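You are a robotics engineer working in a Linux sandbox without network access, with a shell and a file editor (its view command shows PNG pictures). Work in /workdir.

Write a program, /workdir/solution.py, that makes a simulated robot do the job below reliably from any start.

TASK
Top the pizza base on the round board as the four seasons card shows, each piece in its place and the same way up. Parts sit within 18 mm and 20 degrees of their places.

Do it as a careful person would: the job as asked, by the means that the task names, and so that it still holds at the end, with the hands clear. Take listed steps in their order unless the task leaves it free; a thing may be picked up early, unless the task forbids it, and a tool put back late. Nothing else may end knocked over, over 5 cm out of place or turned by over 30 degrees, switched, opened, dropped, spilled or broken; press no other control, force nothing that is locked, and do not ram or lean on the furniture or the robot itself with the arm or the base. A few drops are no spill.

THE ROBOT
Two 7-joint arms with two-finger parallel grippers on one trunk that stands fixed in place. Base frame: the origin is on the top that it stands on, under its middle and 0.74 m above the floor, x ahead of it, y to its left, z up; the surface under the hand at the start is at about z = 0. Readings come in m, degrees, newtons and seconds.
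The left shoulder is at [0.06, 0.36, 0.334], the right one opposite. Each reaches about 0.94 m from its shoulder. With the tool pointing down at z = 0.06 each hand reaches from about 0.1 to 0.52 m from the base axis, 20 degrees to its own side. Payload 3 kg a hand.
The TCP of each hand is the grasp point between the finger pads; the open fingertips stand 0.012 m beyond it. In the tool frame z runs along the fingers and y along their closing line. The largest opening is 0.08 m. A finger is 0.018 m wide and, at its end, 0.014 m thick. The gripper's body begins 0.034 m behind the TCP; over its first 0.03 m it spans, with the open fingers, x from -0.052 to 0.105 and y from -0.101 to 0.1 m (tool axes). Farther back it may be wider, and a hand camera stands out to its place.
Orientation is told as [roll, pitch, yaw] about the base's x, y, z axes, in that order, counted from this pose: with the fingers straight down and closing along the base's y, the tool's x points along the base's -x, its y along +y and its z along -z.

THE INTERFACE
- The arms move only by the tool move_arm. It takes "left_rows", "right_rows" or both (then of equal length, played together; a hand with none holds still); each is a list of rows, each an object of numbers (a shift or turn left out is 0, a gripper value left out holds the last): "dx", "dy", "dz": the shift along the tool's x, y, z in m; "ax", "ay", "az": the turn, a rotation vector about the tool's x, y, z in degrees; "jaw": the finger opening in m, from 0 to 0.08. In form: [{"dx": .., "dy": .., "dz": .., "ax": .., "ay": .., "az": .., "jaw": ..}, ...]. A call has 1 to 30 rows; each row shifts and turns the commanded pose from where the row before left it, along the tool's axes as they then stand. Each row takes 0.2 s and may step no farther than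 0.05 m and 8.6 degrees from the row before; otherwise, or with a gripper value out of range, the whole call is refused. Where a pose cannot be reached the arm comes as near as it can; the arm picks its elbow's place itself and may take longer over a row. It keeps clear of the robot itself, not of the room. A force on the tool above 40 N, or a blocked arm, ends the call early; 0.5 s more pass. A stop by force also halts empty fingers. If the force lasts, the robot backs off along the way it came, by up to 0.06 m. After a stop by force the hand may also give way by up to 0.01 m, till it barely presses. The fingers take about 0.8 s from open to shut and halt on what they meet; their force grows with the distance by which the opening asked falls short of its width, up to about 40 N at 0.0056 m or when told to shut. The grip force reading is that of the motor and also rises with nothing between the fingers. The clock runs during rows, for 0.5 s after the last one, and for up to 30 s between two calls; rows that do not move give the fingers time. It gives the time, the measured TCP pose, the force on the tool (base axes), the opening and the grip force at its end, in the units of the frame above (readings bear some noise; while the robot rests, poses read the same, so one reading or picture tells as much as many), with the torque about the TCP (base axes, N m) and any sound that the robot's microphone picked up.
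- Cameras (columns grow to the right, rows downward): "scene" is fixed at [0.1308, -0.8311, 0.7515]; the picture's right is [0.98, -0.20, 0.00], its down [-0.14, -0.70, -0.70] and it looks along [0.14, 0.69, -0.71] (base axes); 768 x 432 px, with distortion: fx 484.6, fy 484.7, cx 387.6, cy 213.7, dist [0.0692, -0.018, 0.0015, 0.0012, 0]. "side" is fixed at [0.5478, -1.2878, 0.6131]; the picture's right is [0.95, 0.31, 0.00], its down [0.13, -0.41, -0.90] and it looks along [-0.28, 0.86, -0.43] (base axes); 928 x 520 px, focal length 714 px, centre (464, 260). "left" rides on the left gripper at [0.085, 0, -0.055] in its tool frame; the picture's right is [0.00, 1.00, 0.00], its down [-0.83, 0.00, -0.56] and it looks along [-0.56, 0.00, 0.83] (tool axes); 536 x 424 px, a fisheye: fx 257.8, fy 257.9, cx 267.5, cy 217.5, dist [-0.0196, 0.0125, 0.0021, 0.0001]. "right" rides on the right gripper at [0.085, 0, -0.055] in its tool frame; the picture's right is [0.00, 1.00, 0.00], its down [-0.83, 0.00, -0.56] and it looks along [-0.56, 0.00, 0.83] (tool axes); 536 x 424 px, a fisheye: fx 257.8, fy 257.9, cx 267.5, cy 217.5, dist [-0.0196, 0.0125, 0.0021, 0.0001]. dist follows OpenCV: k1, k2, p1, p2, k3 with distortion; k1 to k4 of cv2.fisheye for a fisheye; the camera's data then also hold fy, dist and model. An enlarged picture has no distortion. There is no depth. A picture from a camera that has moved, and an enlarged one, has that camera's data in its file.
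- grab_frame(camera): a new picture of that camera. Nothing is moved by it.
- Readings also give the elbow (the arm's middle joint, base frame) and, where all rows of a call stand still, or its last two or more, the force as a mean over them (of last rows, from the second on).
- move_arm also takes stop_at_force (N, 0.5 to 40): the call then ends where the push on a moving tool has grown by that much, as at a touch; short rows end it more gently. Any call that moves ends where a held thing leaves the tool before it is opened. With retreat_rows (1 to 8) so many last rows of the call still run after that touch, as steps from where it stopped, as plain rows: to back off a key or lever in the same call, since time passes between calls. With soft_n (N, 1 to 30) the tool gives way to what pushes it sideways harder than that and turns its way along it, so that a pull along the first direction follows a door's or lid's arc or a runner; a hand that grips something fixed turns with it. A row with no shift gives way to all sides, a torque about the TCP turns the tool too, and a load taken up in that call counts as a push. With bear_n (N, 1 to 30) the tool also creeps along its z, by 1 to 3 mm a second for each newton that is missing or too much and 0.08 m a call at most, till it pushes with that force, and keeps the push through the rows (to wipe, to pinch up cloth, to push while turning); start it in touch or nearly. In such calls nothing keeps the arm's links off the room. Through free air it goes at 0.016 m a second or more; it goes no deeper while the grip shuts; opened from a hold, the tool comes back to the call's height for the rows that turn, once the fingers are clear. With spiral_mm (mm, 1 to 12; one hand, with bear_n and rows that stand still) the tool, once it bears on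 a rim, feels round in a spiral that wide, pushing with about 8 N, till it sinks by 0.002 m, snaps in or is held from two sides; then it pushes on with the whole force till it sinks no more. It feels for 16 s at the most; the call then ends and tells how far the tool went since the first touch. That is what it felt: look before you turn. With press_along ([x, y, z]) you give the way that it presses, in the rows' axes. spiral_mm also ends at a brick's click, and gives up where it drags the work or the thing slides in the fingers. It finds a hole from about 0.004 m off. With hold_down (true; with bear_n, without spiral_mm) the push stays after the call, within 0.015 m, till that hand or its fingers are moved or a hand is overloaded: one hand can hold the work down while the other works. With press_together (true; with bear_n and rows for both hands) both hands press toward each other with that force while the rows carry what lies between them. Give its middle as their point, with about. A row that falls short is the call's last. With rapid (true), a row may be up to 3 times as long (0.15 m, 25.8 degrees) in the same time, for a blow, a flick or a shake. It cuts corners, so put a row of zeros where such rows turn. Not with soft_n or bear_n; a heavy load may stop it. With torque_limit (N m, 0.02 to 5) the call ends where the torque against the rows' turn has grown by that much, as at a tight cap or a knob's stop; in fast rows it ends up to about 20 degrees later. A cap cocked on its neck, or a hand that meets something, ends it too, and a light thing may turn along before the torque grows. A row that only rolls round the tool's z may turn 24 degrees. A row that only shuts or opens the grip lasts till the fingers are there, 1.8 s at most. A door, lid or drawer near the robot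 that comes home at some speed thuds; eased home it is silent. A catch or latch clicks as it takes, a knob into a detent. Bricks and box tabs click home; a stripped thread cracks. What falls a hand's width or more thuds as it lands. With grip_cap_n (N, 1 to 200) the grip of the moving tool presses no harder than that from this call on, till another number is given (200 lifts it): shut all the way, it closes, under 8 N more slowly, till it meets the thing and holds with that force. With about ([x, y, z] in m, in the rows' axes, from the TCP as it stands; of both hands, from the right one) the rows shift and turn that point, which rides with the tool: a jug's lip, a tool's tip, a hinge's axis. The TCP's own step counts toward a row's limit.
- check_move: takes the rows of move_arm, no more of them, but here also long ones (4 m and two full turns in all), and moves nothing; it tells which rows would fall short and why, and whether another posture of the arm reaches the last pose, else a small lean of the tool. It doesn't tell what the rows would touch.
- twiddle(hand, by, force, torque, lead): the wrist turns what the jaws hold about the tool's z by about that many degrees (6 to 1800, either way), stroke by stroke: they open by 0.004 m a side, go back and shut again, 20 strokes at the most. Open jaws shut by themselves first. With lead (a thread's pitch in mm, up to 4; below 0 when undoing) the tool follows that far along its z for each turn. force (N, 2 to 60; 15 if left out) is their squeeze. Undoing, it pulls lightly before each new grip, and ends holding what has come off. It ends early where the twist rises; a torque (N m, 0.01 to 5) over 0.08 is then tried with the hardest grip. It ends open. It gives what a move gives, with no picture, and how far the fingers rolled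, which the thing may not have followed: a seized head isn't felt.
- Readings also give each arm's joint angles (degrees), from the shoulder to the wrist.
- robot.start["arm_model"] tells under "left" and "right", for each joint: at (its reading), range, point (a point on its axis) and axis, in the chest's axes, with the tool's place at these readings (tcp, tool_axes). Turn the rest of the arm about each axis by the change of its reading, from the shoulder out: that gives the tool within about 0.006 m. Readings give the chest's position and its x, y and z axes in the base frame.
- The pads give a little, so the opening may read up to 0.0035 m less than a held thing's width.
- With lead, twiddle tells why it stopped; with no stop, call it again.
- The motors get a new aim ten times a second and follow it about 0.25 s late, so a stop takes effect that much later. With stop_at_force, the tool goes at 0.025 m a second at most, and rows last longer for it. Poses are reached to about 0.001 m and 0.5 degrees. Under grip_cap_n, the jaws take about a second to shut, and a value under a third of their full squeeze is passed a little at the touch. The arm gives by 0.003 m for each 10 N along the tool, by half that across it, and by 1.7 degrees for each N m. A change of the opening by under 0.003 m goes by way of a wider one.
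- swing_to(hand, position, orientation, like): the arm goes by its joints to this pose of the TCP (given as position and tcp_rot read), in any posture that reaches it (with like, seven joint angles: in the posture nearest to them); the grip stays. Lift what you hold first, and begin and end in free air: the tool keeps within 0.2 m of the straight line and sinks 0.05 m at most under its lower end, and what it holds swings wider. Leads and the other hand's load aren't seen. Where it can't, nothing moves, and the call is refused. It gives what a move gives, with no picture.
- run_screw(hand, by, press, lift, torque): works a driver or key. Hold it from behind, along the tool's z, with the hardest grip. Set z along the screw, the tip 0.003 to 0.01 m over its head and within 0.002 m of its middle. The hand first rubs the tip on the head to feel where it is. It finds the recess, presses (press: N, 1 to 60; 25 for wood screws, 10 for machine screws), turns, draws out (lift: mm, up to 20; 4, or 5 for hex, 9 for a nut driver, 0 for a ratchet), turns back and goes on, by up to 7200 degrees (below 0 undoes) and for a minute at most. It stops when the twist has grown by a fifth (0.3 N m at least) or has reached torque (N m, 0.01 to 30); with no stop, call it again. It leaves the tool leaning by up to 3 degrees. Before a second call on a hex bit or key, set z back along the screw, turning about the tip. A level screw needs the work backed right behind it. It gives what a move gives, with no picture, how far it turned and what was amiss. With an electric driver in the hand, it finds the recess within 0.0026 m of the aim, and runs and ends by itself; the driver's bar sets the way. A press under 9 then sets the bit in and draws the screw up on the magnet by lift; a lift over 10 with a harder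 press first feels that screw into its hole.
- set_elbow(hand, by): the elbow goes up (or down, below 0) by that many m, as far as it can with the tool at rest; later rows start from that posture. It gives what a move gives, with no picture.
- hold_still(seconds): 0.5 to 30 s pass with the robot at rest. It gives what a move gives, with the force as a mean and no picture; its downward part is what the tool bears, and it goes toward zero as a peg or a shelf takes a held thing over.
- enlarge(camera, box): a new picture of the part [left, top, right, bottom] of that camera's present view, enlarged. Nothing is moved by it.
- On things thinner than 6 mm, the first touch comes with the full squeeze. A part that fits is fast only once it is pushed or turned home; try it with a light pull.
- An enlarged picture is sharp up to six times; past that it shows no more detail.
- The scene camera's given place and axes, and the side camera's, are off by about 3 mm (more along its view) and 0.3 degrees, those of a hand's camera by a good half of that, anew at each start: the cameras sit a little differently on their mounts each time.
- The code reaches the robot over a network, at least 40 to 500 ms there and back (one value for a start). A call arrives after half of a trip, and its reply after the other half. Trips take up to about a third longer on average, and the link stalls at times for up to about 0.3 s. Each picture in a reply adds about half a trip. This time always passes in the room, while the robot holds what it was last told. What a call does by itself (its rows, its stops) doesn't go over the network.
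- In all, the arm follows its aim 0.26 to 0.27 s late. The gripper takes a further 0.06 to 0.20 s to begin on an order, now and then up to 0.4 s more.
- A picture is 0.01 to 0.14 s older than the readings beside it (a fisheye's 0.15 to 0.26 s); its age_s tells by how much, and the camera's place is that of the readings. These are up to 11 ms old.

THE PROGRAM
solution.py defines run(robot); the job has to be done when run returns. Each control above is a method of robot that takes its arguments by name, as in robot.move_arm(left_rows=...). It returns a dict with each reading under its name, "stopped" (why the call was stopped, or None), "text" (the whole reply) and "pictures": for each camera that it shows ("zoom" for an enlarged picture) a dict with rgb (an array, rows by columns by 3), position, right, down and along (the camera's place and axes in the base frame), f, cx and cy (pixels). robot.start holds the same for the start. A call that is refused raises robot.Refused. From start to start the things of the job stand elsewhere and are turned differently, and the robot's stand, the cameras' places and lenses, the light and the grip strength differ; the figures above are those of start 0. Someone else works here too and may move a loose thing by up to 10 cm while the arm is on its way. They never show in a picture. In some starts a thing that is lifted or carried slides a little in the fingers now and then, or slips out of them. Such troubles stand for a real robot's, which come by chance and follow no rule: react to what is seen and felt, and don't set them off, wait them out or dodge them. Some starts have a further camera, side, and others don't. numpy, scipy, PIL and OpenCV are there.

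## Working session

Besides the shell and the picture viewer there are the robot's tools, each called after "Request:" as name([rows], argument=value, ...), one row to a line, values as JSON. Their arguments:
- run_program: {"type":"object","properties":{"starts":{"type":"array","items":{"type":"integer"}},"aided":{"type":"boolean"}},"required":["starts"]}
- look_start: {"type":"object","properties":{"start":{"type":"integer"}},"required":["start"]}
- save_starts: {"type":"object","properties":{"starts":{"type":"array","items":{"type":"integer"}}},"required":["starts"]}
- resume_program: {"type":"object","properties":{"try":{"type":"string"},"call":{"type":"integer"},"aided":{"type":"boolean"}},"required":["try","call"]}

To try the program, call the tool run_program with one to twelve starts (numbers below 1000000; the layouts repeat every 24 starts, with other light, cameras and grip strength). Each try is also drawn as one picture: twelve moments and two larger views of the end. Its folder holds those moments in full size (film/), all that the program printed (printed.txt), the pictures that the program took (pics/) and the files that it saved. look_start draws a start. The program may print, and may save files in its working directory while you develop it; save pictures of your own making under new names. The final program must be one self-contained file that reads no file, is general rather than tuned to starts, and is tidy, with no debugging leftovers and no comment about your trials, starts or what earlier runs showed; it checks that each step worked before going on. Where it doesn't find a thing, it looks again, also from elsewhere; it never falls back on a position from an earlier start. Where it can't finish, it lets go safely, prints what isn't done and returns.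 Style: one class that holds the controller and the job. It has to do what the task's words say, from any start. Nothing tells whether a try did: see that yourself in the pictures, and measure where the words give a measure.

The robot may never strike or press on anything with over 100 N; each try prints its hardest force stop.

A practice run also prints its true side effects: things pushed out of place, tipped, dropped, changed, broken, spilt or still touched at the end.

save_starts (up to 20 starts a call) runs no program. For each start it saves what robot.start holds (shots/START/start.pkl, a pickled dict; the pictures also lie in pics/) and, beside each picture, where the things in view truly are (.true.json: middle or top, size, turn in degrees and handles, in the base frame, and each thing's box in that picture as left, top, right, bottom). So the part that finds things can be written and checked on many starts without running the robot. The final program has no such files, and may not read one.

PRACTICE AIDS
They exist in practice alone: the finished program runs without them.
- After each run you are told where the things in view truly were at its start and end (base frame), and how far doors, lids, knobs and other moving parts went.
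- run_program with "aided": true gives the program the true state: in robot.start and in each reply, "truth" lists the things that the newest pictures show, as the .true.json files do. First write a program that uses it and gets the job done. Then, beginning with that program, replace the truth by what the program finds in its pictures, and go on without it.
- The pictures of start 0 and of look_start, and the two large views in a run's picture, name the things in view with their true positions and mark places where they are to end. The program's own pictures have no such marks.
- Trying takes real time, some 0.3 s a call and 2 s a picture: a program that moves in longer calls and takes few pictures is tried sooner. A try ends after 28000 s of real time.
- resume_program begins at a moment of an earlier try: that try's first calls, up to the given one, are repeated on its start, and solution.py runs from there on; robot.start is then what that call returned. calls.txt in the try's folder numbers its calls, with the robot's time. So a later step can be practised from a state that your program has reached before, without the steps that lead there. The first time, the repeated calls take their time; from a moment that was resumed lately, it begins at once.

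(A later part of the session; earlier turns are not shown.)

Request:
run_program(starts=[26,27,28,33,38,41,58,71], aided=true)

```text
start 26: the program ran to its end; ended at 385 s after 270 calls; force stops 0; side effects: none; picture: runs/014_start26/film.png
truly, at the start (base frame, m): mozzarella slice middle [0.266, -0.486, 0.015], turned -88.0 degrees; sausage slice middle [0.332, -0.484, 0.014], turned -51.0 degrees; sausage slice middle [0.398, -0.481, 0.014], turned -14.0 degrees; sausage slice middle [0.464, -0.479, 0.014], turned 23.0 degrees; mozzarella slice middle [0.283, 0.108, 0.015], turned -28.0 degrees; black olive middle [0.349, 0.111, 0.017], turned 9.0 degrees; black olive middle [0.415, 0.113, 0.017], turned 46.0 degrees; black olive middle [0.481, 0.116, 0.017], turned 83.0 degrees; mozzarella slice middle [0.283, 0.044, 0.015], turned 32.0 degrees; mushroom cap middle [0.349, 0.047, 0.016], turned 69.0 degrees; mushroom cap middle [0.415, 0.049, 0.016], turned 106.0 degrees; mushroom cap middle [0.48, 0.052, 0.016], turned 143.0 degrees; mozzarella slice middle [0.267, -0.422, 0.015], turned 92.0 degrees; tomato half middle [0.333, -0.419, 0.016], turned 129.0 degrees; tomato half middle [0.399, -0.417, 0.016], turned 166.0 degrees; tomato half middle [0.465, -0.415, 0.016], turned -157.0 degrees
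truly, at the end (base frame, m): mozzarella slice middle [0.266, -0.486, 0.015], turned -88.0 degrees; sausage slice middle [0.387, -0.263, 0.026], turned -19.0 degrees; sausage slice middle [0.424, -0.243, 0.026], turned -50.0 degrees; sausage slice middle [0.447, -0.206, 0.026], turned 35.0 degrees; mozzarella slice middle [0.29, 0.087, 0.015], turned -35.0 degrees; black olive middle [0.385, -0.095, 0.029], turned -91.0 degrees; black olive middle [0.421, -0.112, 0.029], turned -92.0 degrees; black olive middle [0.449, -0.151, 0.029], turned 91.0 degrees; mozzarella slice middle [0.391, -0.145, 0.027], turned 63.0 degrees; mushroom cap middle [0.298, -0.114, 0.028], turned 34.0 degrees; mushroom cap middle [0.272, -0.154, 0.028], turned 114.0 degrees; mushroom cap middle [0.332, -0.094, 0.028], turned 36.0 degrees; mozzarella slice middle [0.39, -0.21, 0.027], turned 69.0 degrees; tomato half middle [0.299, -0.242, 0.028], turned 165.0 degrees; tomato half middle [0.333, -0.266, 0.028], turned -98.0 degrees; tomato half middle [0.275, -0.21, 0.028], turned -161.0 degrees
y_yaw 72 lay_z 0.0274
   floor 0.0081 gap 0.0285 5.7 [ 0.2 -0.2  0. ] None [-0.1, 14.4, -21.7, 168.6, -7.5, 1.2, -53.7]
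   lay 0.0285 [ 0.3 -1.  -1.5] False
saus [ 86. -27.] right [ 0.464 -0.479] cost 2.6 lean 0 hold 0.004 take_yaw 0 lay_yaw 12 lay_z 0.026
   floor 0.0085 gap 0.0279 7.5 [-0.4 -0.5 -0.6] None [7.7, 23.3, -17.0, 147.9, 34.2, 11.5, -41.5]
   lay 0.0279 [ 0.5 -0.8 -0.2] False
oliv [64. 63.] left [0.415 0.113] cost 3.17 lean 6 hold 0.00444 take_yaw 46 lay_yaw -92.3 lay_z 0.0249
   floor 0.0083 gap 0.0175 6.4 [ 1.   0.5 -0. ] None [30.7, 22.2, 4.7, 146.4, 17.7, 13.0, 63.6]
   lay 0.0175 [0.3 0.7 0.4] False
oliv [86. 26.] left [0.481 0.116] cost 4.25 lean 0 hold 0.0055 take_yaw -7 lay_yaw 0.618 lay_z 0.026
   floor 0.0083 gap 0.0242 5.9 [-0.5  0.2  0.2] None [24.6, 26.5, 4.4, 137.8, -6.8, 15.8, 28.1]
   lay 0.0241 [0.9 0.4 0.6] False
oliv [26. 86.] left [0.349 0.111] cost 4.55 lean 0 hold 0.0055 take_yaw 9 lay_yaw -91.5 lay_z 0.026
   floor 0.0084 gap 0.0175 8.2 [-0.4 -0.4 -0.2] None [38.0, 18.4, 1.6, 156.6, -4.9, 5.0, 53.4]
   lay 0.0175 [-0.2  0.2 -0.1] False
mush [-63.  63.] left [0.349 0.047] cost 0.24 lean 0 hold 0.0015 take_yaw 0 lay_yaw -36 lay_z 0.022
   floor 0.0083 gap 0.0296 8.6 [0.  1.3 0.3] None [39.3, 22.4, 5.4, 148.6, -11.7, 9.4, 56.1]
   lay 0.0296 [ 0.2 -0.1  0.5] False
mush [-86.  26.] left [0.415 0.049] cost 2.49 lean 0 hold 0.0055 take_yaw 0 lay_yaw 8 lay_z 0.026
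   floor 0.0084 gap 0.0301 8.1 [ 0.4  0.2 -0.2] None [33.4, 25.5, 5.9, 140.3, -10.1, 14.5, 48.8]
   lay 0.0301 [ 0.3 -0.3 -0.4] False
mush [-26.  86.] left [0.481 0.052] cost 4.28 lean 6 hold 0.0049 take_yaw 0 lay_yaw -108 lay_z 0.0283
   floor 0.0083 gap 0.0298 7.2 [-0.5  0.5 -0.1] None [27.5, 30.6, 7.5, 127.7, -1.2, 26.9, 35.2]
   lay 0.0298 [-0.9  0.   0.1] False
toma [-63. -64.] right [ 0.333 -0.419] cost 1.24 lean 12 hold 0.0015 take_yaw 0 lay_yaw 36 lay_z 0.022
   floor 0.0084 gap 0.0286 9.4 [ 0.   0.  -0.4] None [25.4, 14.5, -27.8, 166.1, 25.5, 14.3, -28.2]
   lay 0.0286 [-1.  -0.5  0.2] False
toma [-26. -86.] right [ 0.399 -0.417] cost 4.09 lean 12 hold 0.0018 take_yaw 0 lay_yaw 96 lay_z 0.026
   floor 0.0084 gap 0.0288 6.4 [ 0.3 -0.7 -0.6] None [34.5, 21.6, -34.9, 154.5, 32.7, 23.0, -31.7]
   lay 0.0288 [ 0.1 -0.5 -0.6] True
toma [-86. -26.] right [ 0.465 -0.415] cost 3.73 lean 18 hold 0.0015 take_yaw 0 lay_yaw -4 lay_z 0.026
   floor 0.0084 gap 0.0286 6.6 [-0.6 -0.5 -0.3] None [41.6, 33.1, -42.9, 138.5, 34.7, 40.9, -31.0]
   lay 0.0287 [ 0.  -0.4 -0.5] True

start 27: the program ran to its end; ended at 374 s after 282 calls; force stops 0; side effects: none; picture: runs/014_start27/film.png
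truly, at the start (base frame, m): mozzarella slice middle [0.24, -0.484, 0.015], turned -82.0 degrees; sausage slice middle [0.306, -0.475, 0.014], turned -45.0 degrees; sausage slice middle [0.371, -0.466, 0.014], turned -8.0 degrees; sausage slice middle [0.436, -0.457, 0.014], turned 29.0 degrees; mozzarella slice middle [0.277, 0.115, 0.015], turned -35.0 degrees; black olive middle [0.343, 0.109, 0.017], turned 2.0 degrees; black olive middle [0.409, 0.104, 0.017], turned 39.0 degrees; black olive middle [0.474, 0.098, 0.017], turned 76.0 degrees; mozzarella slice middle [0.269, 0.051, 0.015], turned 25.0 degrees; mushroom cap middle [0.334, 0.046, 0.016], turned 62.0 degrees; mushroom cap middle [0.4, 0.04, 0.016], turned 99.0 degrees; mushroom cap middle [0.466, 0.035, 0.016], turned 136.0 degrees; mozzarella slice middle [0.235, -0.42, 0.015], turned 98.0 degrees; tomato half middle [0.3, -0.411, 0.016], turned 135.0 degrees; tomato half middle [0.365, -0.402, 0.016], turned 172.0 degrees; tomato half middle [0.431, -0.393, 0.016], turned -151.0 degrees
truly, at the end (base frame, m): mozzarella slice middle [0.24, -0.484, 0.015], turned -82.0 degrees; sausage slice middle [0.444, -0.215, 0.026], turned -32.0 degrees; sausage slice middle [0.381, -0.275, 0.026], turned 69.0 degrees; sausage slice middle [0.42, -0.253, 0.026], turned -6.0 degrees; mozzarella slice middle [0.385, -0.158, 0.027], turned -41.0 degrees; black olive middle [0.381, -0.103, 0.029], turned -88.0 degrees; black olive middle [0.417, -0.125, 0.029], turned -86.0 degrees; black olive middle [0.445, -0.159, 0.029], turned 91.0 degrees; mozzarella slice middle [0.391, -0.223, 0.027], turned 26.0 degrees; mushroom cap middle [0.294, -0.126, 0.028], turned 30.0 degrees; mushroom cap middle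 [0.269, -0.164, 0.028], turned 107.0 degrees; mushroom cap middle [0.327, -0.105, 0.028], turned 33.0 degrees; mozzarella slice middle [0.324, -0.223, 0.027], turned 143.0 degrees; tomato half middle [0.297, -0.252, 0.028], turned 155.0 degrees; tomato half middle [0.333, -0.278, 0.028], turned -179.0 degrees; tomato half middle [0.27, -0.219, 0.028], turned -150.0 degrees
ld 0.004 take_yaw 0 lay_yaw 76 lay_z 0.027
   floor 0.0084 gap 0.0277 7.0 [-1.2  0.1  0.2] None [-17.7, 15.4, 1.4, 165.5, 10.1, -1.0, -26.5]
   lay 0.0277 [-1.4 -0.2  0.8] False
saus [ 86. -26.] right [ 0.306 -0.475] cost 3.3 lean 12 hold 0.0028 take_yaw 0 lay_yaw 12 lay_z 0.026
   floor 0.0086 gap 0.0277 7.6 [-0.9  0.1 -0.8] None [-27.8, 11.3, -1.1, 168.0, -27.2, 12.2, -1.8]
   lay 0.0277 [-1.   0.2  0.1] False
oliv [63. 64.] left [0.409 0.104] cost 3.96 lean 12 hold 0.0043 take_yaw 39 lay_yaw -85.9 lay_z 0.0248
   floor 0.0083 gap 0.0177 6.2 [-0.2  0.5  0.1] None [25.2, 22.6, 10.1, 144.4, 25.4, 18.5, 49.1]
   lay 0.0176 [-0.9 -0.1  0.7] False
oliv [86. 26.] left [0.474 0.098] cost 4.3 lean 0 hold 0.0055 take_yaw -14 lay_yaw 1.11 lay_z 0.026
   floor 0.0084 gap 0.024 7.2 [0.2 0.9 0.3] None [25.3, 26.9, 5.5, 137.2, -8.5, 15.8, 24.7]
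   lay 0.0239 [0.8 0.4 1.9] True
oliv [26. 86.] left [0.343 0.109] cost 2.91 lean 0 hold 0.0055 take_yaw 2 lay_yaw -87.8 lay_z 0.026
   floor 0.0083 gap 0.0177 6.3 [-0.5 -0.8 -0.1] None [38.5, 18.2, 1.7, 156.9, -6.2, 5.2, 48.6]
   lay 0.0177 [0.4 0.7 0.1] False
mush [-64.  63.] left [0.334 0.046] cost 0.24 lean 0 hold 0.0015 take_yaw 0 lay_yaw -36 lay_z 0.022
   floor 0.0081 gap 0.0306 6.2 [-0.2  0.2  0.5] None [42.4, 21.7, 4.0, 150.2, -12.2, 8.2, 58.3]
   lay 0.0303 [ 0.8 -0.6  0.3] False
mush [-86.  26.] left [0.4  0.04] cost 2.47 lean 0 hold 0.0055 take_yaw 0 lay_yaw 8 lay_z 0.026
   floor 0.0080 gap 0.0309 7.1 [-0.4  0.8  0.3] None [35.9, 24.9, 5.6, 141.5, -9.7, 13.9, 50.2]
   lay 0.0309 [-0.6  0.1 -0.2] True
mush [-27.  86.] left [0.466 0.035] cost 4.23 lean 12 hold 0.0043 take_yaw 0 lay_yaw -104 lay_z 0.0262
   floor 0.0081 gap 0.031 6.4 [0.6 0.3 0.1] None [27.2, 31.9, 9.6, 124.3, 3.5, 34.0, 32.6]
   lay 0.031 [1.  0.2 1. ] False
toma [-63. -63.] right [ 0.3   -0.411] cost 1.63 lean 18 hold 0.0015 take_yaw 0 lay_yaw 20 lay_z 0.022
   floor 0.0083 gap 0.0286 6.3 [ 0.6 -0.1 -0.2] None [-21.1, 10.4, 6.7, 168.5, -17.4, 19.5, 3.1]
   lay 0.0285 [ 0.3  0.2 -0.5] True
toma [-26. -86.] right [ 0.365 -0.402] cost 4.45 lean 6 hold 0.0024 take_yaw 0 lay_yaw 8 lay_z 0.0305
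   floor 0.0084 gap 0.0285 6.4 [ 0.1 -0.2 -0.5] None [-15.8, 14.0, 3.6, 165.0, -18.2, 7.3, 5.8]
   lay 0.0285 [-0.4 -0.6 -0.1] False
toma [-86. -26.] right [ 0.431 -0.393] cost 3.7 lean 18 hold 0.0015 take_yaw 0 lay_yaw 0 lay_z 0.026
   floor 0.0083 gap 0.028 6.8 [-1.1 -0.5  0.2] None [-23.9, 20.7, 16.3, 146.8, -15.2, 32.2, 6.8]
   lay 0.028 [-1.9 -0.2  0.1] False

start 28: the program ran to its end; ended at 511 s after 276 calls; force stops 2, the hardest at 40 N; side effects: none; picture: runs/014_start28/film.png
truly, at the start (base frame, m): mozzarella slice middle [0.23, -0.485, 0.015], turned -90.0 degrees; sausage slice middle [0.296, -0.484, 0.014], turned -53.0 degrees; sausage slice middle [0.362, -0.484, 0.014], turned -16.0 degrees; sausage slice middle [0.428, -0.484, 0.014], turned 21.0 degrees; mozzarella slice middle [0.248, 0.099, 0.015], turned -27.0 degrees; black olive middle [0.314, 0.103, 0.017], turned 10.0 degrees; black olive middle [0.38, 0.106, 0.017], turned 47.0 degrees; black olive middle [0.446, 0.109, 0.017], turned 84.0 degrees; mozzarella slice middle [0.248, 0.035, 0.015], turned 33.0 degrees; mushroom cap middle [0.314, 0.039, 0.016], turned 70.0 degrees; mushroom cap middle [0.38, 0.042, 0.016], turned 107.0 degrees; mushroom cap middle [0.446, 0.045, 0.016], turned 144.0 degrees; mozzarella slice middle [0.233, -0.421, 0.015], turned 90.0 degrees; tomato half middle [0.299, -0.42, 0.016], turned 127.0 degrees; tomato half middle [0.365, -0.42, 0.016], turned 164.0 degrees; tomato half middle [0.431, -0.42, 0.016], turned -159.0 degrees
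truly, at the end (base frame, m): mozzarella slice middle [0.391, -0.151, 0.027], turned -46.0 degrees; sausage slice middle [0.444, -0.211, 0.026], turned -32.0 degrees; sausage slice middle [0.385, -0.273, 0.026], turned 64.0 degrees; sausage slice middle [0.422, -0.248, 0.026], turned -14.0 degrees; mozzarella slice middle [0.326, -0.152, 0.027], turned -28.0 degrees; black olive middle [0.385, -0.098, 0.029], turned -92.0 degrees; black olive middle [0.423, -0.122, 0.029], turned -92.0 degrees; black olive middle [0.444, -0.16, 0.029], turned 93.0 degrees; mozzarella slice middle [0.326, -0.218, 0.027], turned 33.0 degrees; mushroom cap middle [0.296, -0.123, 0.028], turned 34.0 degrees; mushroom cap middle [0.333, -0.095, 0.028], turned 67.0 degrees; mushroom cap middle [0.446, 0.045, 0.016], turned 144.0 degrees; mozzarella slice middle [0.391, -0.218, 0.027], turned 47.0 degrees; tomato half middle [0.295, -0.251, 0.028], turned 156.0 degrees; tomato half middle [0.332, -0.271, 0.028], turned -90.0 degrees; tomato half middle [0.271, -0.211, 0.028], turned -158.0 degrees
lse
saus [ 86. -26.] right [ 0.296 -0.484] cost 3.79 lean 12 hold 0.0028 take_yaw 0 lay_yaw 20 lay_z 0.0262
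   floor 0.0084 gap 0.0284 6.6 [-0.6  0.4  0.1] None [-25.1, 10.8, -5.7, 168.9, -26.6, 11.8, -4.1]
   lay 0.0284 [-0.1 -0.1 -0.4] False
oliv [64. 63.] left [0.38  0.106] cost 3.48 lean 12 hold 0.00352 take_yaw 47 lay_yaw -92.2 lay_z 0.024
   floor 0.0084 gap 0.0177 6.9 [-0.1 -0.5 -0.1] None [17.9, 21.5, 19.0, 149.8, 23.6, 12.5, 59.5]
   lay 0.0177 [ 1.3  0.2 -0. ] False
oliv [86. 26.] left [0.446 0.109] cost 5.43 lean 0 hold 0.0055 take_yaw -6 lay_yaw 3.02 lay_z 0.026
   floor 0.0084 gap 0.0245 6.4 [-0.1 -0.1 -0.1] None [20.5, 24.8, 9.5, 142.1, -16.5, 14.0, 39.3]
   lay 0.0245 [-0.2 -0.1  0.3] False
oliv [26. 86.] left [0.314 0.103] cost 2.88 lean 0 hold 0.0055 take_yaw 10 lay_yaw -92.3 lay_z 0.026
   floor 0.0082 gap 0.0175 7.1 [0.  0.  0.5] None [38.2, 17.2, 3.2, 159.7, -15.7, 3.2, 67.0]
   lay 0.0175 [ 1.2 -0.2  0.1] False
mush [-63.  63.] left [0.314 0.039] cost 0.24 lean 0 hold 0.0015 take_yaw 0 lay_yaw -36 lay_z 0.022
   floor 0.0084 gap 0.0302 6.4 [ 0.1 -0.3  0.2] None [38.8, 21.6, 8.2, 150.8, -21.4, 8.3, 67.7]
   lay 0.03 [ 0.7  0.3 -0.2] True
mush [-86.  26.] left [0.38  0.042] cost 3.16 lean 6 hold 0.0049 take_yaw 0 lay_yaw 12 lay_z 0.026
   floor 0.0084 gap 0.03 6.8 [-0.7  0.8 -0.7] None [26.3, 24.7, 15.2, 141.9, -7.1, 18.8, 47.7]
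SETBACK the left hand stopped on its way: stopped in row 10 (left hand): the held thing left the tool; the commanded pose is now the measured one [ 0.365 -0.118  0.072  9.6    6.4  ]
mush [-26.  86.] left [ 0.381 -0.009] cost 3.67 lean 0 hold 0.0055 take_yaw -72 lay_yaw -100 lay_z 0.0261
   floor 0.0083 gap 0.0306 6.9 [ 0.1  0.3 -0.5] None [26.5, 28.7, 18.1, 136.0, -28.3, 18.5, -2.4]
   lay 0.0306 [-0.1  1.   7. ] True
toma [-63. -63.] right [ 0.299 -0.42 ] cost 1.69 lean 18 hold 0.0015 take_yaw 0 lay_yaw 28 lay_z 0.022
   floor 0.0082 gap 0.0289 5.9 [ 0.2 -0.7  0.2] None [-20.8, 10.3, 4.5, 168.6, -17.8, 19.2, 1.5]
   lay 0.0289 [-0.9 -0.6  0.5] False
toma [-26. -85.] right [ 0.365 -0.42 ] cost 4.61 lean 18 hold 0.0015 take_yaw 0 lay_yaw 100 lay_z 0.026
   floor 0.0082 gap 0.0286 6.2 [ 0.5  1.3 -0.1] None [-22.5, 15.2, 9.9, 157.7, -14.6, 25.8, 1.6]
   lay 0.0285 [0.  0.4 0.5] False
toma [-85. -26.] right [ 0.431 -0.42 ] cost 3.7 lean 18 hold 0.0015 take_yaw 0 lay_yaw 0 lay_z 0.026
   floor 0.0082 gap 0.0287 6.8 [-0.  -0.5 -0.2] None [-14.7, 20.2, 5.0, 146.5, -8.9, 31.4, -1.5]
   lay 0.0287 [-0.3 -0.2  0. ] False

start 33: the program ran to its end; ended at 368 s after 276 calls; force stops 0; side effects: none; picture: runs/014_start33/film.png
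truly, at the start (base frame, m): mozzarella slice middle [0.267, -0.485, 0.015], turned -91.0 degrees; sausage slice middle [0.333, -0.486, 0.014], turned -54.0 degrees; sausage slice middle [0.399, -0.487, 0.014], turned -17.0 degrees; sausage slice middle [0.465, -0.489, 0.014], turned 20.0 degrees; mozzarella slice middle [0.191, 0.086, 0.015], turned -23.0 degrees; black olive middle [0.257, 0.094, 0.017], turned 14.0 degrees; black olive middle [0.322, 0.102, 0.017], turned 51.0 degrees; black olive middle [0.388, 0.11, 0.017], turned 88.0 degrees; mozzarella slice middle [0.196, 0.022, 0.015], turned 37.0 degrees; mushroom cap middle [0.261, 0.03, 0.016], turned 74.0 degrees; mushroom cap middle [0.327, 0.038, 0.016], turned 111.0 degrees; mushroom cap middle [0.392, 0.046, 0.016], turned 148.0 degrees; mozzarella slice middle [0.271, -0.421, 0.015], turned 89.0 degrees; tomato half middle [0.337, -0.422, 0.016], turned 126.0 degrees; tomato half middle [0.403, -0.423, 0.016], turned 163.0 degrees; tomato half middle [0.469, -0.425, 0.016], turned -160.0 degrees
truly, at the end (base frame, m): mozzarella slice middle [0.326, -0.153, 0.027], turned -51.0 degrees; sausage slice middle [0.379, -0.276, 0.026], turned 22.0 degrees; sausage slice middle [0.419, -0.255, 0.026], turned -53.0 degrees; sausage slice middle [0.446, -0.219, 0.026], turned 33.0 degrees; mozzarella slice middle [0.389, -0.156, 0.027], turned -24.0 degrees; black olive middle [0.385, -0.102, 0.029], turned -90.0 degrees; black olive middle [0.445, -0.163, 0.029], turned -89.0 degrees; black olive middle [0.419, -0.127, 0.029], turned 90.0 degrees; mozzarella slice middle [0.321, -0.221, 0.027], turned 72.0 degrees; mushroom cap middle [0.295, -0.126, 0.028], turned 38.0 degrees; mushroom cap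 middle [0.274, -0.165, 0.028], turned 122.0 degrees; mushroom cap middle [0.385, 0.0, 0.012], turned 135.0 degrees; mozzarella slice middle [0.387, -0.226, 0.027], turned 43.0 degrees; tomato half middle [0.297, -0.251, 0.028], turned 158.0 degrees; tomato half middle [0.329, -0.277, 0.028], turned 163.0 degrees; tomato half middle [0.269, -0.217, 0.028], turned -160.0 degrees
aus [ 86. -27.] right [ 0.465 -0.489] cost 2.5 lean 0 hold 0.004 take_yaw 0 lay_yaw 8 lay_z 0.026
   floor 0.0082 gap 0.0284 5.2 [0.9 0.5 0.5] None [4.2, 23.3, -15.4, 147.3, 31.4, 11.8, -40.6]
   lay 0.0278 [ 2.2 -1.   1.6] False
oliv [64. 63.] left [0.388 0.11 ] cost 3.65 lean 18 hold 0.00283 take_yaw -92 lay_yaw -90.1 lay_z 0.0233
   floor 0.0082 gap 0.0182 7.0 [-0.4  0.6 -0.5] None [67.1, 24.2, -24.1, 144.2, -8.9, 26.0, -39.6]
   lay 0.0182 [ 1.3  0.8 -0.1] False
oliv [86. 26.] left [0.322 0.102] cost 4.42 lean 12 hold 0.0043 take_yaw 51 lay_yaw -88.6 lay_z 0.0249
   floor 0.0083 gap 0.0177 6.2 [ 0.6 -0.4  0.1] None [77.6, 20.4, -26.0, 151.8, 73.3, 21.1, 33.1]
   lay 0.0177 [ 1.6 -0.1  1.2] False
oliv [26. 86.] left [0.257 0.094] cost 2.89 lean 0 hold 0.0055 take_yaw 14 lay_yaw -90.2 lay_z 0.026
   floor 0.0083 gap 0.0176 7.2 [-0.4 -0.9  0.2] None [72.2, 16.4, -7.3, 161.6, 46.6, 3.2, 32.6]
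   lay 0.0176 [1.6 0.5 0.1] True
mush [-63.  63.] left [0.261 0.03 ] cost 0.24 lean 0 hold 0.0015 take_yaw 0 lay_yaw -36 lay_z 0.022
   floor 0.0083 gap 0.03 6.6 [-0.1  0.4 -0.6] None [74.4, 20.5, -9.0, 154.3, 29.7, 6.0, 36.4]
   lay 0.03 [-0.2 -0.2 -0.6] False
mush [-86.  26.] left [0.327 0.038] cost 2.96 lean 0 hold 0.0055 take_yaw 0 lay_yaw 12 lay_z 0.027
   floor 0.0084 gap 0.0301 6.0 [-0.2 -1.   0. ] None [68.7, 22.0, -12.7, 148.9, 27.3, 10.9, 30.0]
   lay 0.0301 [ 1.2 -3.   0.1] False
mush [-26.  86.] left [0.392 0.046] cost 3.51 lean 0 hold 0.0055 take_yaw 0 lay_yaw -100 lay_z 0.0261
   floor 0.0085 gap 0.0304 6.7 [-1.   0.  -0.5] None [64.4, 25.5, -15.9, 142.1, 27.6, 15.1, 23.3]
SETBACK the left hand stopped on its way: stopped in row 11 (left hand): the held thing left the tool; the commanded pose is now the measured one [  0.365  -0.066   0.073 -48.6     0.3  ]
toma [-63. -63.] right [ 0.338 -0.422] cost 1.3 lean 12 hold 0.0015 take_yaw 0 lay_yaw 32 lay_z 0.022
   floor 0.0083 gap 0.0291 5.4 [-1.2 -0.7  0.7] None [23.4, 14.4, -27.0, 165.6, 24.0, 14.5, -27.5]
   lay 0.0291 [0.7 0.2 0.4] False
toma [-26. -86.] right [ 0.403 -0.424] cost 4.54 lean 12 hold 0.0018 take_yaw 0 lay_yaw 0 lay_z 0.0294
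   floor 0.0081 gap 0.0288 6.6 [ 0.7 -0.7  0.2] None [31.9, 21.6, -33.8, 153.7, 30.8, 23.4, -31.2]
   lay 0.0288 [-0.6 -0.7 -0.5] True
toma [-86. -26.] right [ 0.469 -0.425] cost 3.7 lean 18 hold 0.0015 take_yaw 0 lay_yaw 0 lay_z 0.026
   floor 0.0082 gap 0.0288 6.2 [ 0.1  1.  -0.6] None [32.2, 30.1, -35.7, 138.2, 26.7, 38.5, -26.6]
   lay 0.0288 [ 1.4  0.9 -0.8] False

start 38: the program ran to its end; ended at 376 s after 276 calls; force stops 0; side effects: none; picture: runs/014_start38/film.png
truly, at the start (base frame, m): mozzarella slice middle [0.24, -0.459, 0.015], turned -98.0 degrees; sausage slice middle [0.306, -0.468, 0.014], turned -61.0 degrees; sausage slice middle [0.371, -0.476, 0.014], turned -24.0 degrees; sausage slice middle [0.436, -0.485, 0.014], turned 13.0 degrees; mozzarella slice middle [0.215, 0.104, 0.015], turned -35.0 degrees; black olive middle [0.281, 0.098, 0.017], turned 2.0 degrees; black olive middle [0.346, 0.092, 0.017], turned 39.0 degrees; black olive middle [0.412, 0.086, 0.017], turned 76.0 degrees; mozzarella slice middle [0.206, 0.041, 0.015], turned 25.0 degrees; mushroom cap middle [0.272, 0.035, 0.016], turned 62.0 degrees; mushroom cap middle [0.338, 0.029, 0.016], turned 99.0 degrees; mushroom cap middle [0.403, 0.023, 0.016], turned 136.0 degrees; mozzarella slice middle [0.252, -0.396, 0.015], turned 82.0 degrees; tomato half middle [0.317, -0.405, 0.016], turned 119.0 degrees; tomato half middle [0.383, -0.413, 0.016], turned 156.0 degrees; tomato half middle [0.448, -0.422, 0.016], turned -167.0 degrees
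truly, at the end (base frame, m): mozzarella slice middle [0.387, -0.219, 0.027], turned -143.0 degrees; sausage slice middle [0.378, -0.268, 0.026], turned 19.0 degrees; sausage slice middle [0.415, -0.248, 0.026], turned -60.0 degrees; sausage slice middle [0.443, -0.213, 0.026], turned 21.0 degrees; mozzarella slice middle [0.388, -0.152, 0.027], turned -36.0 degrees; black olive middle [0.381, -0.097, 0.029], turned -92.0 degrees; black olive middle [0.442, -0.157, 0.029], turned 89.0 degrees; black olive middle [0.416, -0.122, 0.029], turned 87.0 degrees; mozzarella slice middle [0.319, -0.15, 0.027], turned 57.0 degrees; mushroom cap middle [0.326, -0.099, 0.028], turned -31.0 degrees; mushroom cap middle [0.294, -0.117, 0.028], turned 63.0 degrees; mushroom cap middle [0.403, 0.023, 0.016], turned 136.0 degrees; mozzarella slice middle [0.323, -0.214, 0.027], turned 134.0 degrees; tomato half middle [0.293, -0.246, 0.028], turned 147.0 degrees; tomato half middle [0.327, -0.269, 0.028], turned -113.0 degrees; tomato half middle [0.272, -0.21, 0.028], turned -171.0 degrees
rue
saus [ 86. -26.] right [ 0.436 -0.486] cost 2.57 lean 0 hold 0.004 take_yaw 0 lay_yaw 8 lay_z 0.026
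   floor 0.0083 gap 0.0287 5.0 [-0.1  0.   0.4] None [-8.2, 19.9, -6.1, 153.4, 19.0, 7.0, -32.9]
   lay 0.0287 [ 1.7 -0.   0.4] False
oliv [64. 63.] left [0.412 0.086] cost 3.5 lean 12 hold 0.00347 take_yaw -104 lay_yaw -92.6 lay_z 0.024
   floor 0.0082 gap 0.0176 6.0 [0.9 0.6 0.1] None [66.3, 26.1, -23.6, 141.9, -0.4, 20.0, -59.3]
   lay 0.0176 [-1.   0.9  0.2] False
oliv [86. 26.] left [0.346 0.092] cost 4.55 lean 0 hold 0.0055 take_yaw -51 lay_yaw -0.795 lay_z 0.026
   floor 0.0082 gap 0.0241 6.4 [-0.3 -0.6  0.4] None [64.5, 20.3, -13.8, 153.1, 32.9, 8.5, -32.3]
   lay 0.0244 [-0.1 -1.1  0.7] False
oliv [26. 86.] left [0.281 0.098] cost 2.83 lean 0 hold 0.0055 take_yaw 2 lay_yaw -92 lay_z 0.026
   floor 0.0082 gap 0.0179 6.2 [0.6 0.5 0.5] None [79.4, 18.3, -16.9, 158.6, 54.6, 6.5, 10.8]
   lay 0.0179 [-0.2  0.4  0.3] True
mush [-63.  63.] left [0.338 0.029] cost 0.24 lean 0 hold 0.0015 take_yaw 0 lay_yaw -36 lay_z 0.022
   floor 0.0084 gap 0.0309 5.9 [-0.4  0.1 -0.3] None [77.4, 25.3, -20.0, 145.3, 38.9, 13.6, 21.3]
   lay 0.0309 [-0.   0.3  1.3] False
mush [-86.  26.] left [0.272 0.035] cost 2.29 lean 0 hold 0.0055 take_yaw 0 lay_yaw 8 lay_z 0.026
   floor 0.0083 gap 0.0309 5.9 [-0.6  0.   0. ] None [81.3, 20.5, -15.9, 153.2, 38.1, 9.1, 28.5]
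SETBACK the left hand stopped on its way: stopped in row 9 (left hand): the held thing left the tool; the commanded pose is now the measured one [ 0.328 -0.103  0.074  5.4    0.3  ]
mush [-27.  86.] left [0.284 0.009] cost 4.28 lean 12 hold 0.0043 take_yaw 0 lay_yaw -108 lay_z 0.0264
   floor 0.0082 gap 0.0307 5.9 [-0.6  0.9 -0.5] None [81.5, 23.4, -21.1, 143.7, 44.4, 27.2, 19.7]
   lay 0.0307 [-1.2  0.5  0.2] False
toma [-63. -63.] right [ 0.318 -0.404] cost 1.35 lean 12 hold 0.0015 take_yaw 0 lay_yaw 28 lay_z 0.022
   floor 0.0085 gap 0.0286 5.3 [ 0.1 -0.5 -0.4] None [9.3, 11.4, -14.2, 169.9, 10.1, 10.9, -15.1]
   lay 0.0286 [-0.3  0.4  0.3] False
toma [-26. -86.] right [ 0.383 -0.413] cost 4.33 lean 18 hold 0.0015 take_yaw 0 lay_yaw 92 lay_z 0.026
   floor 0.0081 gap 0.0288 5.8 [-0.4 -0.6 -0.4] None [15.5, 17.5, -20.5, 155.0, 10.0, 27.0, -14.8]
   lay 0.0288 [ 0.2  0.8 -0.6] True
toma [-86. -26.] right [ 0.448 -0.422] cost 3.73 lean 18 hold 0.0015 take_yaw 0 lay_yaw -4 lay_z 0.026
   floor 0.0083 gap 0.029 6.0 [0.1 0.5 0.6] None [17.7, 23.7, -22.8, 143.1, 13.6, 33.7, -17.1]
   lay 0.029 [ 1.3 -0.3 -0.7] True

start 41: the program ran to its end; ended at 475 s after 282 calls; force stops 1, the hardest at 40 N; side effects: none; picture: runs/014_start41/film.png
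truly, at the start (base frame, m): mozzarella slice middle [0.242, -0.465, 0.015], turned -88.0 degrees; sausage slice middle [0.308, -0.463, 0.014], turned -51.0 degrees; sausage slice middle [0.374, -0.461, 0.014], turned -14.0 degrees; sausage slice middle [0.44, -0.459, 0.014], turned 23.0 degrees; mozzarella slice middle [0.19, 0.116, 0.015], turned -33.0 degrees; black olive middle [0.256, 0.112, 0.017], turned 4.0 degrees; black olive middle [0.322, 0.109, 0.017], turned 41.0 degrees; black olive middle [0.388, 0.105, 0.017], turned 78.0 degrees; mozzarella slice middle [0.183, 0.052, 0.015], turned 27.0 degrees; mushroom cap middle [0.249, 0.049, 0.016], turned 64.0 degrees; mushroom cap middle [0.315, 0.045, 0.016], turned 101.0 degrees; mushroom cap middle [0.381, 0.041, 0.016], turned 138.0 degrees; mozzarella slice middle [0.243, -0.401, 0.015], turned 92.0 degrees; tomato half middle [0.309, -0.399, 0.016], turned 129.0 degrees; tomato half middle [0.375, -0.397, 0.016], turned 166.0 degrees; tomato half middle [0.441, -0.395, 0.016], turned -157.0 degrees
truly, at the end (base frame, m): mozzarella slice middle [0.324, -0.216, 0.027], turned -44.0 degrees; sausage slice middle [0.444, -0.211, 0.026], turned -39.0 degrees; sausage slice middle [0.382, -0.27, 0.026], turned 62.0 degrees; sausage slice middle [0.42, -0.25, 0.026], turned -13.0 degrees; mozzarella slice middle [0.39, -0.154, 0.027], turned -51.0 degrees; black olive middle [0.174, 0.073, 0.017], turned 4.0 degrees; black olive middle [0.44, -0.158, 0.029], turned -89.0 degrees; black olive middle [0.422, -0.122, 0.029], turned 90.0 degrees; mozzarella slice middle [0.327, -0.154, 0.027], turned 55.0 degrees; mushroom cap middle [0.271, -0.159, 0.028], turned 76.0 degrees; mushroom cap middle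 [0.294, -0.123, 0.028], turned 65.0 degrees; mushroom cap middle [0.332, -0.101, 0.028], turned 34.0 degrees; mozzarella slice middle [0.389, -0.22, 0.027], turned 48.0 degrees; tomato half middle [0.293, -0.247, 0.028], turned 157.0 degrees; tomato half middle [0.331, -0.271, 0.028], turned -102.0 degrees; tomato half middle [0.273, -0.211, 0.028], turned -165.0 degrees
ay_z 0.0264
   floor 0.0082 gap 0.0285 4.7 [-1.4 -0.5  0.1] None [-12.1, 15.7, -0.7, 164.7, 18.9, 0.0, -31.7]
   lay 0.0285 [-1.7 -0.2  1.3] False
saus [ 85. -26.] right [ 0.308 -0.463] cost 3.28 lean 12 hold 0.0028 take_yaw 0 lay_yaw 12 lay_z 0.026
   floor 0.0085 gap 0.0287 5.5 [ 0.  -0.5 -0.8] None [-17.8, 11.1, -6.3, 168.6, -17.1, 12.1, -6.8]
   lay 0.0287 [ 0.  -0.1 -0.5] True
oliv [63. 63.] left [0.388 0.105] cost 3.4 lean 6 hold 0.00454 take_yaw -102 lay_yaw -89.8 lay_z 0.025
   floor 0.0082 gap 0.0177 6.9 [1.1 0.2 0.4] None [70.5, 23.9, -25.5, 148.1, 21.6, 14.8, -76.4]
   lay 0.0177 [ 1.1  0.9 -0. ] True
oliv [85. 26.] left [0.322 0.108] cost 4.23 lean 0 hold 0.0055 take_yaw 41 lay_yaw -88.7 lay_z 0.0273
   floor 0.0082 gap 0.0174 6.7 [-0.3  1.2  0.5] None [85.7, 21.9, -28.8, 154.5, 60.0, 12.2, 40.4]
   lay 0.0174 [-0.6  0.4 -1.1] False
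oliv [26. 85.] left [0.256 0.112] cost 2.95 lean 0 hold 0.0055 take_yaw 4 lay_yaw -91.9 lay_z 0.026
   floor 0.0083 gap 0.0006 0.0 [ 0.2  0.1 -0.4] None [70.3, 16.2, -5.0, 162.8, 55.6, 1.7, 13.9]
   lay 0.0006 [ 0.8 -1.  -0.2] False
mush [-63.  63.] left [0.315 0.045] cost 0.24 lean 0 hold 0.0015 take_yaw 0 lay_yaw -36 lay_z 0.022
   floor 0.0083 gap 0.0302 6.4 [-0.3  0.3  0.3] None [76.7, 22.8, -17.4, 149.9, 38.8, 10.5, 22.5]
   lay 0.0302 [ 1.4 -0.5 -0.2] True
mush [-85.  26.] left [0.249 0.049] cost 2.81 lean 0 hold 0.0055 take_yaw 0 lay_yaw 12 lay_z 0.0264
   floor 0.0082 gap 0.0305 6.8 [-0.7 -0.2 -0.2] None [78.5, 18.4, -10.9, 157.4, 37.3, 5.7, 30.8]
   lay 0.0305 [-0.3 -0.1 -0. ] False
mush [-26.  86.] left [0.381 0.041] cost 3.48 lean 0 hold 0.0055 take_yaw 0 lay_yaw -104 lay_z 0.027
   floor 0.0083 gap 0.0304 6.4 [ 0.5 -0.9 -0.5] None [70.3, 26.1, -19.4, 142.1, 33.3, 15.6, 20.2]
   lay 0.0304 [ 0.3 -1.2  0.2] False
toma [-63. -64.] right [ 0.309 -0.399] cost 1.69 lean 18 hold 0.0015 take_yaw 0 lay_yaw 28 lay_z 0.022
   floor 0.0083 gap 0.0289 6.6 [-1.   0.1  0. ] None [-9.4, 10.5, 0.0, 167.9, -8.7, 19.6, -0.6]
   lay 0.0289 [0.2 1.  0.6] False
toma [-26. -85.] right [ 0.375 -0.397] cost 4.27 lean 12 hold 0.0018 take_yaw 0 lay_yaw 92 lay_z 0.026
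   floor 0.0084 gap 0.0289 6.2 [ 0.   0.9 -0.2] None [-9.1, 14.3, 1.7, 160.7, -6.4, 16.9, -1.4]
   lay 0.0289 [ 0.1 -0.3  0.2] False
toma [-85. -26.] right [ 0.441 -0.395] cost 4.27 lean 18 hold 0.0015 take_yaw 0 lay_yaw -8 lay_z 0.026
   floor 0.0085 gap 0.0288 5.4 [-0.  -0.6 -0.3] None [-1.4, 20.6, -3.1, 145.4, -0.9, 31.7, -3.7]
   lay 0.0288 [ 0.2  0.2 -0.7] False

start 58: the program ran to its end; ended at 394 s after 282 calls; force stops 0; side effects: none; picture: runs/014_start58/film.png
truly, at the start (base frame, m): mozzarella slice middle [0.28, -0.464, 0.015], turned -92.0 degrees; sausage slice middle [0.346, -0.466, 0.014], turned -55.0 degrees; sausage slice middle [0.412, -0.468, 0.014], turned -18.0 degrees; sausage slice middle [0.478, -0.47, 0.014], turned 19.0 degrees; mozzarella slice middle [0.189, 0.112, 0.015], turned -33.0 degrees; black olive middle [0.255, 0.108, 0.017], turned 4.0 degrees; black olive middle [0.321, 0.104, 0.017], turned 41.0 degrees; black olive middle [0.387, 0.1, 0.017], turned 78.0 degrees; mozzarella slice middle [0.182, 0.048, 0.015], turned 27.0 degrees; mushroom cap middle [0.248, 0.044, 0.016], turned 64.0 degrees; mushroom cap middle [0.314, 0.04, 0.016], turned 101.0 degrees; mushroom cap middle [0.38, 0.036, 0.016], turned 138.0 degrees; mozzarella slice middle [0.284, -0.4, 0.015], turned 88.0 degrees; tomato half middle [0.35, -0.402, 0.016], turned 125.0 degrees; tomato half middle [0.416, -0.404, 0.016], turned 162.0 degrees; tomato half middle [0.482, -0.406, 0.016], turned -161.0 degrees
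truly, at the end (base frame, m): mozzarella slice middle [0.319, -0.223, 0.027], turned -127.0 degrees; sausage slice middle [0.377, -0.278, 0.026], turned 26.0 degrees; sausage slice middle [0.416, -0.25, 0.026], turned -53.0 degrees; sausage slice middle [0.438, -0.216, 0.026], turned 32.0 degrees; mozzarella slice middle [0.386, -0.156, 0.027], turned -63.0 degrees; black olive middle [0.379, -0.101, 0.029], turned -91.0 degrees; black olive middle [0.44, -0.162, 0.029], turned -91.0 degrees; black olive middle [0.415, -0.127, 0.029], turned 91.0 degrees; mozzarella slice middle [0.318, -0.157, 0.027], turned 64.0 degrees; mushroom cap middle [0.267, -0.164, 0.028], turned 73.0 degrees; mushroom cap middle [0.291, -0.124, 0.028], turned 65.0 degrees; mushroom cap middle [0.324, -0.105, 0.028], turned 32.0 degrees; mozzarella slice middle [0.385, -0.221, 0.027], turned 41.0 degrees; tomato half middle [0.291, -0.252, 0.028], turned 158.0 degrees; tomato half middle [0.325, -0.276, 0.028], turned -105.0 degrees; tomato half middle [0.268, -0.218, 0.028], turned -164.0 degrees
.026
   floor 0.0081 gap 0.0287 5.1 [ 1.8 -0.1  0.5] None [5.0, 16.7, -9.6, 162.4, 66.0, 3.0, -70.1]
   lay 0.0287 [-0.8 -1.   1.4] False
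saus [ 86. -26.] right [ 0.478 -0.47 ] cost 2.57 lean 0 hold 0.004 take_yaw 0 lay_yaw 12 lay_z 0.026
   floor 0.0083 gap 0.0285 5.0 [ 0.8  0.  -0.2] None [20.7, 26.7, -26.9, 144.2, 46.0, 16.6, -48.4]
   lay 0.0285 [-0.2  0.2 -0.2] False
oliv [63. 63.] left [0.387 0.1  ] cost 3.66 lean 18 hold 0.00267 take_yaw -102 lay_yaw -89.3 lay_z 0.0232
   floor 0.0081 gap 0.0182 6.9 [-0.6  0.7 -0.4] None [69.8, 24.6, -25.5, 144.4, -11.1, 23.7, -45.7]
   lay 0.0182 [ 0.7  0.9 -0.4] False
oliv [86. 26.] left [0.321 0.104] cost 3.88 lean 6 hold 0.0049 take_yaw 41 lay_yaw -91.4 lay_z 0.0261
   floor 0.0081 gap 0.0179 6.4 [-0.6 -0.3  0.3] None [77.2, 20.1, -23.4, 153.3, 62.4, 15.9, 34.8]
   lay 0.0179 [0.3 0.7 0.2] False
oliv [26. 86.] left [0.255 0.108] cost 2.84 lean 0 hold 0.0055 take_yaw 4 lay_yaw -92 lay_z 0.026
   floor 0.0084 gap 0.0179 6.8 [-0.1  0.9  0.2] None [68.7, 15.7, -4.6, 163.6, 46.9, 1.6, 21.4]
   lay 0.0179 [-0.8  0.9 -0.1] True
mush [-63.  63.] left [0.314 0.04 ] cost 0.24 lean 0 hold 0.0015 take_yaw 0 lay_yaw -36 lay_z 0.022
   floor 0.0083 gap 0.0309 7.3 [ 0.7  0.4 -0.4] None [73.6, 22.7, -14.7, 149.8, 35.1, 9.8, 25.4]
   lay 0.0309 [ 1.  -0.  -0.6] True
mush [-86.  26.] left [0.248 0.044] cost 2.51 lean 0 hold 0.0055 take_yaw 0 lay_yaw 8 lay_z 0.026
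   floor 0.0086 gap 0.0308 6.6 [-0.5  0.  -0.7] None [76.3, 18.4, -9.2, 157.4, 32.3, 5.0, 35.3]
   lay 0.0308 [-0.5  0.1 -0.3] True
mush [-26.  86.] left [0.38  0.036] cost 4.22 lean 6 hold 0.0049 take_yaw 0 lay_yaw -108 lay_z 0.0279
   floor 0.0082 gap 0.0305 6.7 [ 0.3 -0.2 -0.5] None [66.5, 26.1, -17.8, 138.9, 33.0, 23.8, 18.9]
   lay 0.0305 [-0.2 -0.1 -0.3] False
toma [-63. -63.] right [ 0.35  -0.402] cost 1.71 lean 18 hold 0.0015 take_yaw 0 lay_yaw 32 lay_z 0.022
   floor 0.0082 gap 0.029 5.8 [ 0.5 -0.7 -0.1] None [47.9, 21.7, -44.6, 158.9, 34.8, 28.8, -31.0]
   lay 0.029 [0.1 0.  0.6] False
toma [-26. -86.] right [ 0.416 -0.404] cost 4.58 lean 18 hold 0.0015 take_yaw 0 lay_yaw 92 lay_z 0.026
   floor 0.0083 gap 0.0288 6.2 [-0.4 -0.3  0.1] None [120.8, -28.5, -135.3, 147.0, -41.3, 38.3, 23.7]
   lay 0.0288 [ 0.2 -0.1 -0.1] False
toma [-86. -26.] right [ 0.482 -0.406] cost 5.26 lean 18 hold 0.0015 take_yaw 0 lay_yaw -4 lay_z 0.026
   floor 0.0082 gap 0.0292 5.1 [ 0.8 -0.6  0.2] None [127.9, -34.2, -138.4, 134.9, -38.5, 44.3, 21.7]
   lay 0.0292 [-0.3 -0.8 -0.1] False

start 71: the program ran to its end; ended at 422 s after 282 calls; force stops 0; side effects: seasons mozzarella1 broken; seasons mozzarella2 broken; picture: runs/014_start71/film.png
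truly, at the start (base frame, m): mozzarella slice middle [0.262, -0.47, 0.015], turned -87.0 degrees; sausage slice middle [0.328, -0.467, 0.014], turned -50.0 degrees; sausage slice middle [0.394, -0.463, 0.014], turned -13.0 degrees; sausage slice middle [0.46, -0.46, 0.014], turned 24.0 degrees; mozzarella slice middle [0.192, 0.087, 0.015], turned -24.0 degrees; black olive middle [0.258, 0.094, 0.017], turned 13.0 degrees; black olive middle [0.324, 0.101, 0.017], turned 50.0 degrees; black olive middle [0.389, 0.107, 0.017], turned 87.0 degrees; mozzarella slice middle [0.196, 0.023, 0.015], turned 36.0 degrees; mushroom cap middle [0.262, 0.03, 0.016], turned 73.0 degrees; mushroom cap middle [0.327, 0.037, 0.016], turned 110.0 degrees; mushroom cap middle [0.393, 0.043, 0.016], turned 147.0 degrees; mozzarella slice middle [0.262, -0.406, 0.015], turned 93.0 degrees; tomato half middle [0.328, -0.403, 0.016], turned 130.0 degrees; tomato half middle [0.393, -0.399, 0.016], turned 167.0 degrees; tomato half middle [0.459, -0.396, 0.016], turned -156.0 degrees
truly, at the end (base frame, m): mozzarella slice middle [0.388, -0.218, 0.027], turned -127.0 degrees; sausage slice middle [0.328, -0.465, 0.014], turned -50.0 degrees; sausage slice middle [0.443, -0.214, 0.026], turned -13.0 degrees; sausage slice middle [0.384, -0.272, 0.026], turned -52.0 degrees; mozzarella slice middle [0.39, -0.15, 0.027], turned -26.0 degrees; black olive middle [0.383, -0.1, 0.029], turned -89.0 degrees; black olive middle [0.444, -0.155, 0.029], turned 87.0 degrees; black olive middle [0.42, -0.123, 0.029], turned 88.0 degrees; mozzarella slice middle [0.324, -0.154, 0.027], turned 72.0 degrees; mushroom cap middle [0.296, -0.12, 0.028], turned 37.0 degrees; mushroom cap middle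 [0.271, -0.157, 0.028], turned 117.0 degrees; mushroom cap middle [0.331, -0.097, 0.028], turned 42.0 degrees; mozzarella slice middle [0.325, -0.221, 0.027], turned 57.0 degrees; tomato half middle [0.295, -0.246, 0.028], turned 167.0 degrees; tomato half middle [0.331, -0.272, 0.028], turned -105.0 degrees; tomato half middle [0.273, -0.212, 0.028], turned -164.0 degrees
0.026
   floor 0.0082 gap 0.0271 6.6 [ 0.  -0.1  0.6] None [29.3, 24.0, -28.7, 150.7, 53.7, 13.6, -74.3]
   lay 0.0271 [ 0.3 -0.8 -0.2] False
saus [ 85. -26.] right [ 0.394 -0.463] cost 2.2 lean 0 hold 0.004 take_yaw 0 lay_yaw 0 lay_z 0.026
   floor 0.0082 gap 0.028 6.2 [-0.1 -1.   0.1] None [114.6, -23.0, -146.9, 155.3, -68.0, 13.5, 33.0]
   lay 0.028 [ 0.2 -0.8  0.5] False
oliv [63. 63.] left [0.389 0.107] cost 3.69 lean 24 hold 0.0015 take_yaw -93 lay_yaw -91.9 lay_z 0.022
   floor 0.0081 gap 0.0178 5.8 [-0.   0.5 -0.2] None [61.2, 24.8, -17.9, 140.4, -19.2, 33.3, -31.5]
   lay 0.0178 [ 0.1 -0.1  0.2] False
oliv [86. 26.] left [0.324 0.101] cost 4.49 lean 0 hold 0.0055 take_yaw -40 lay_yaw -3.36 lay_z 0.026
   floor 0.0081 gap 0.0242 8.3 [-0.8  0.  -0.6] None [53.6, 18.0, -4.4, 158.1, 19.3, 4.2, -9.7]
   lay 0.0242 [-0.5  0.2 -0.6] False
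oliv [26. 85.] left [0.258 0.094] cost 2.88 lean 0 hold 0.0055 take_yaw 13 lay_yaw -89.4 lay_z 0.026
   floor 0.0081 gap 0.0178 8.4 [ 0.2 -0.8  0. ] None [66.4, 16.1, -3.4, 162.5, 38.8, 1.8, 37.4]
   lay 0.0175 [ 1.6 -0.7 -0.5] True
mush [-63.  63.] left [0.262 0.03 ] cost 0.24 lean 0 hold 0.0015 take_yaw 0 lay_yaw -36 lay_z 0.022
   floor 0.0084 gap 0.0298 7.1 [-0.2  0.   0.3] None [71.5, 20.0, -7.5, 154.6, 23.6, 6.2, 41.1]
   lay 0.0298 [ 1.3 -0.4  0.6] False
mush [-85.  26.] left [0.327 0.037] cost 2.45 lean 0 hold 0.0055 take_yaw 0 lay_yaw 8 lay_z 0.026
   floor 0.0083 gap 0.0296 13.5 [-0.7  0.   0.3] None [65.2, 21.6, -10.2, 149.4, 21.2, 10.2, 34.9]
   lay 0.0297 [-0.1 -0.3 -0.1] True
mush [-26.  85.] left [0.393 0.043] cost 3.77 lean 6 hold 0.0049 take_yaw 0 lay_yaw -104 lay_z 0.0262
   floor 0.0081 gap 0.0298 7.6 [ 0.3  0.4 -0.3] None [58.0, 25.4, -12.0, 138.9, 26.0, 22.4, 22.4]
   lay 0.0298 [0.8 0.5 0.7] False
toma [-63. -63.] right [ 0.328 -0.403] cost 1.21 lean 12 hold 0.0015 take_yaw 0 lay_yaw 32 lay_z 0.022
   floor 0.0083 gap 0.0287 6.6 [-0.2 -0.2 -0.5] None [26.3, 13.8, -25.8, 167.3, 26.0, 13.6, -25.5]
   lay 0.0287 [-1.  -0.4  0.2] False
toma [-26. -85.] right [ 0.394 -0.398] cost 4.05 lean 12 hold 0.0018 take_yaw 0 lay_yaw 88 lay_z 0.026
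   floor 0.0085 gap 0.0286 6.3 [-0.2 -0.3 -0.7] None [35.3, 20.2, -33.0, 156.0, 31.5, 21.9, -27.9]
   lay 0.0286 [-0.5  0.2 -0.7] False
toma [-86. -26.] right [ 0.46  -0.394] cost 4.44 lean 12 hold 0.0018 take_yaw 0 lay_yaw -8 lay_z 0.026
   floor 0.0085 gap 0.0287 7.0 [ 0.  -0.9 -0.3] None [41.3, 28.6, -38.8, 143.7, 37.0, 31.4, -30.6]
   lay 0.0287 [0.7 0.2 0.4] False
```

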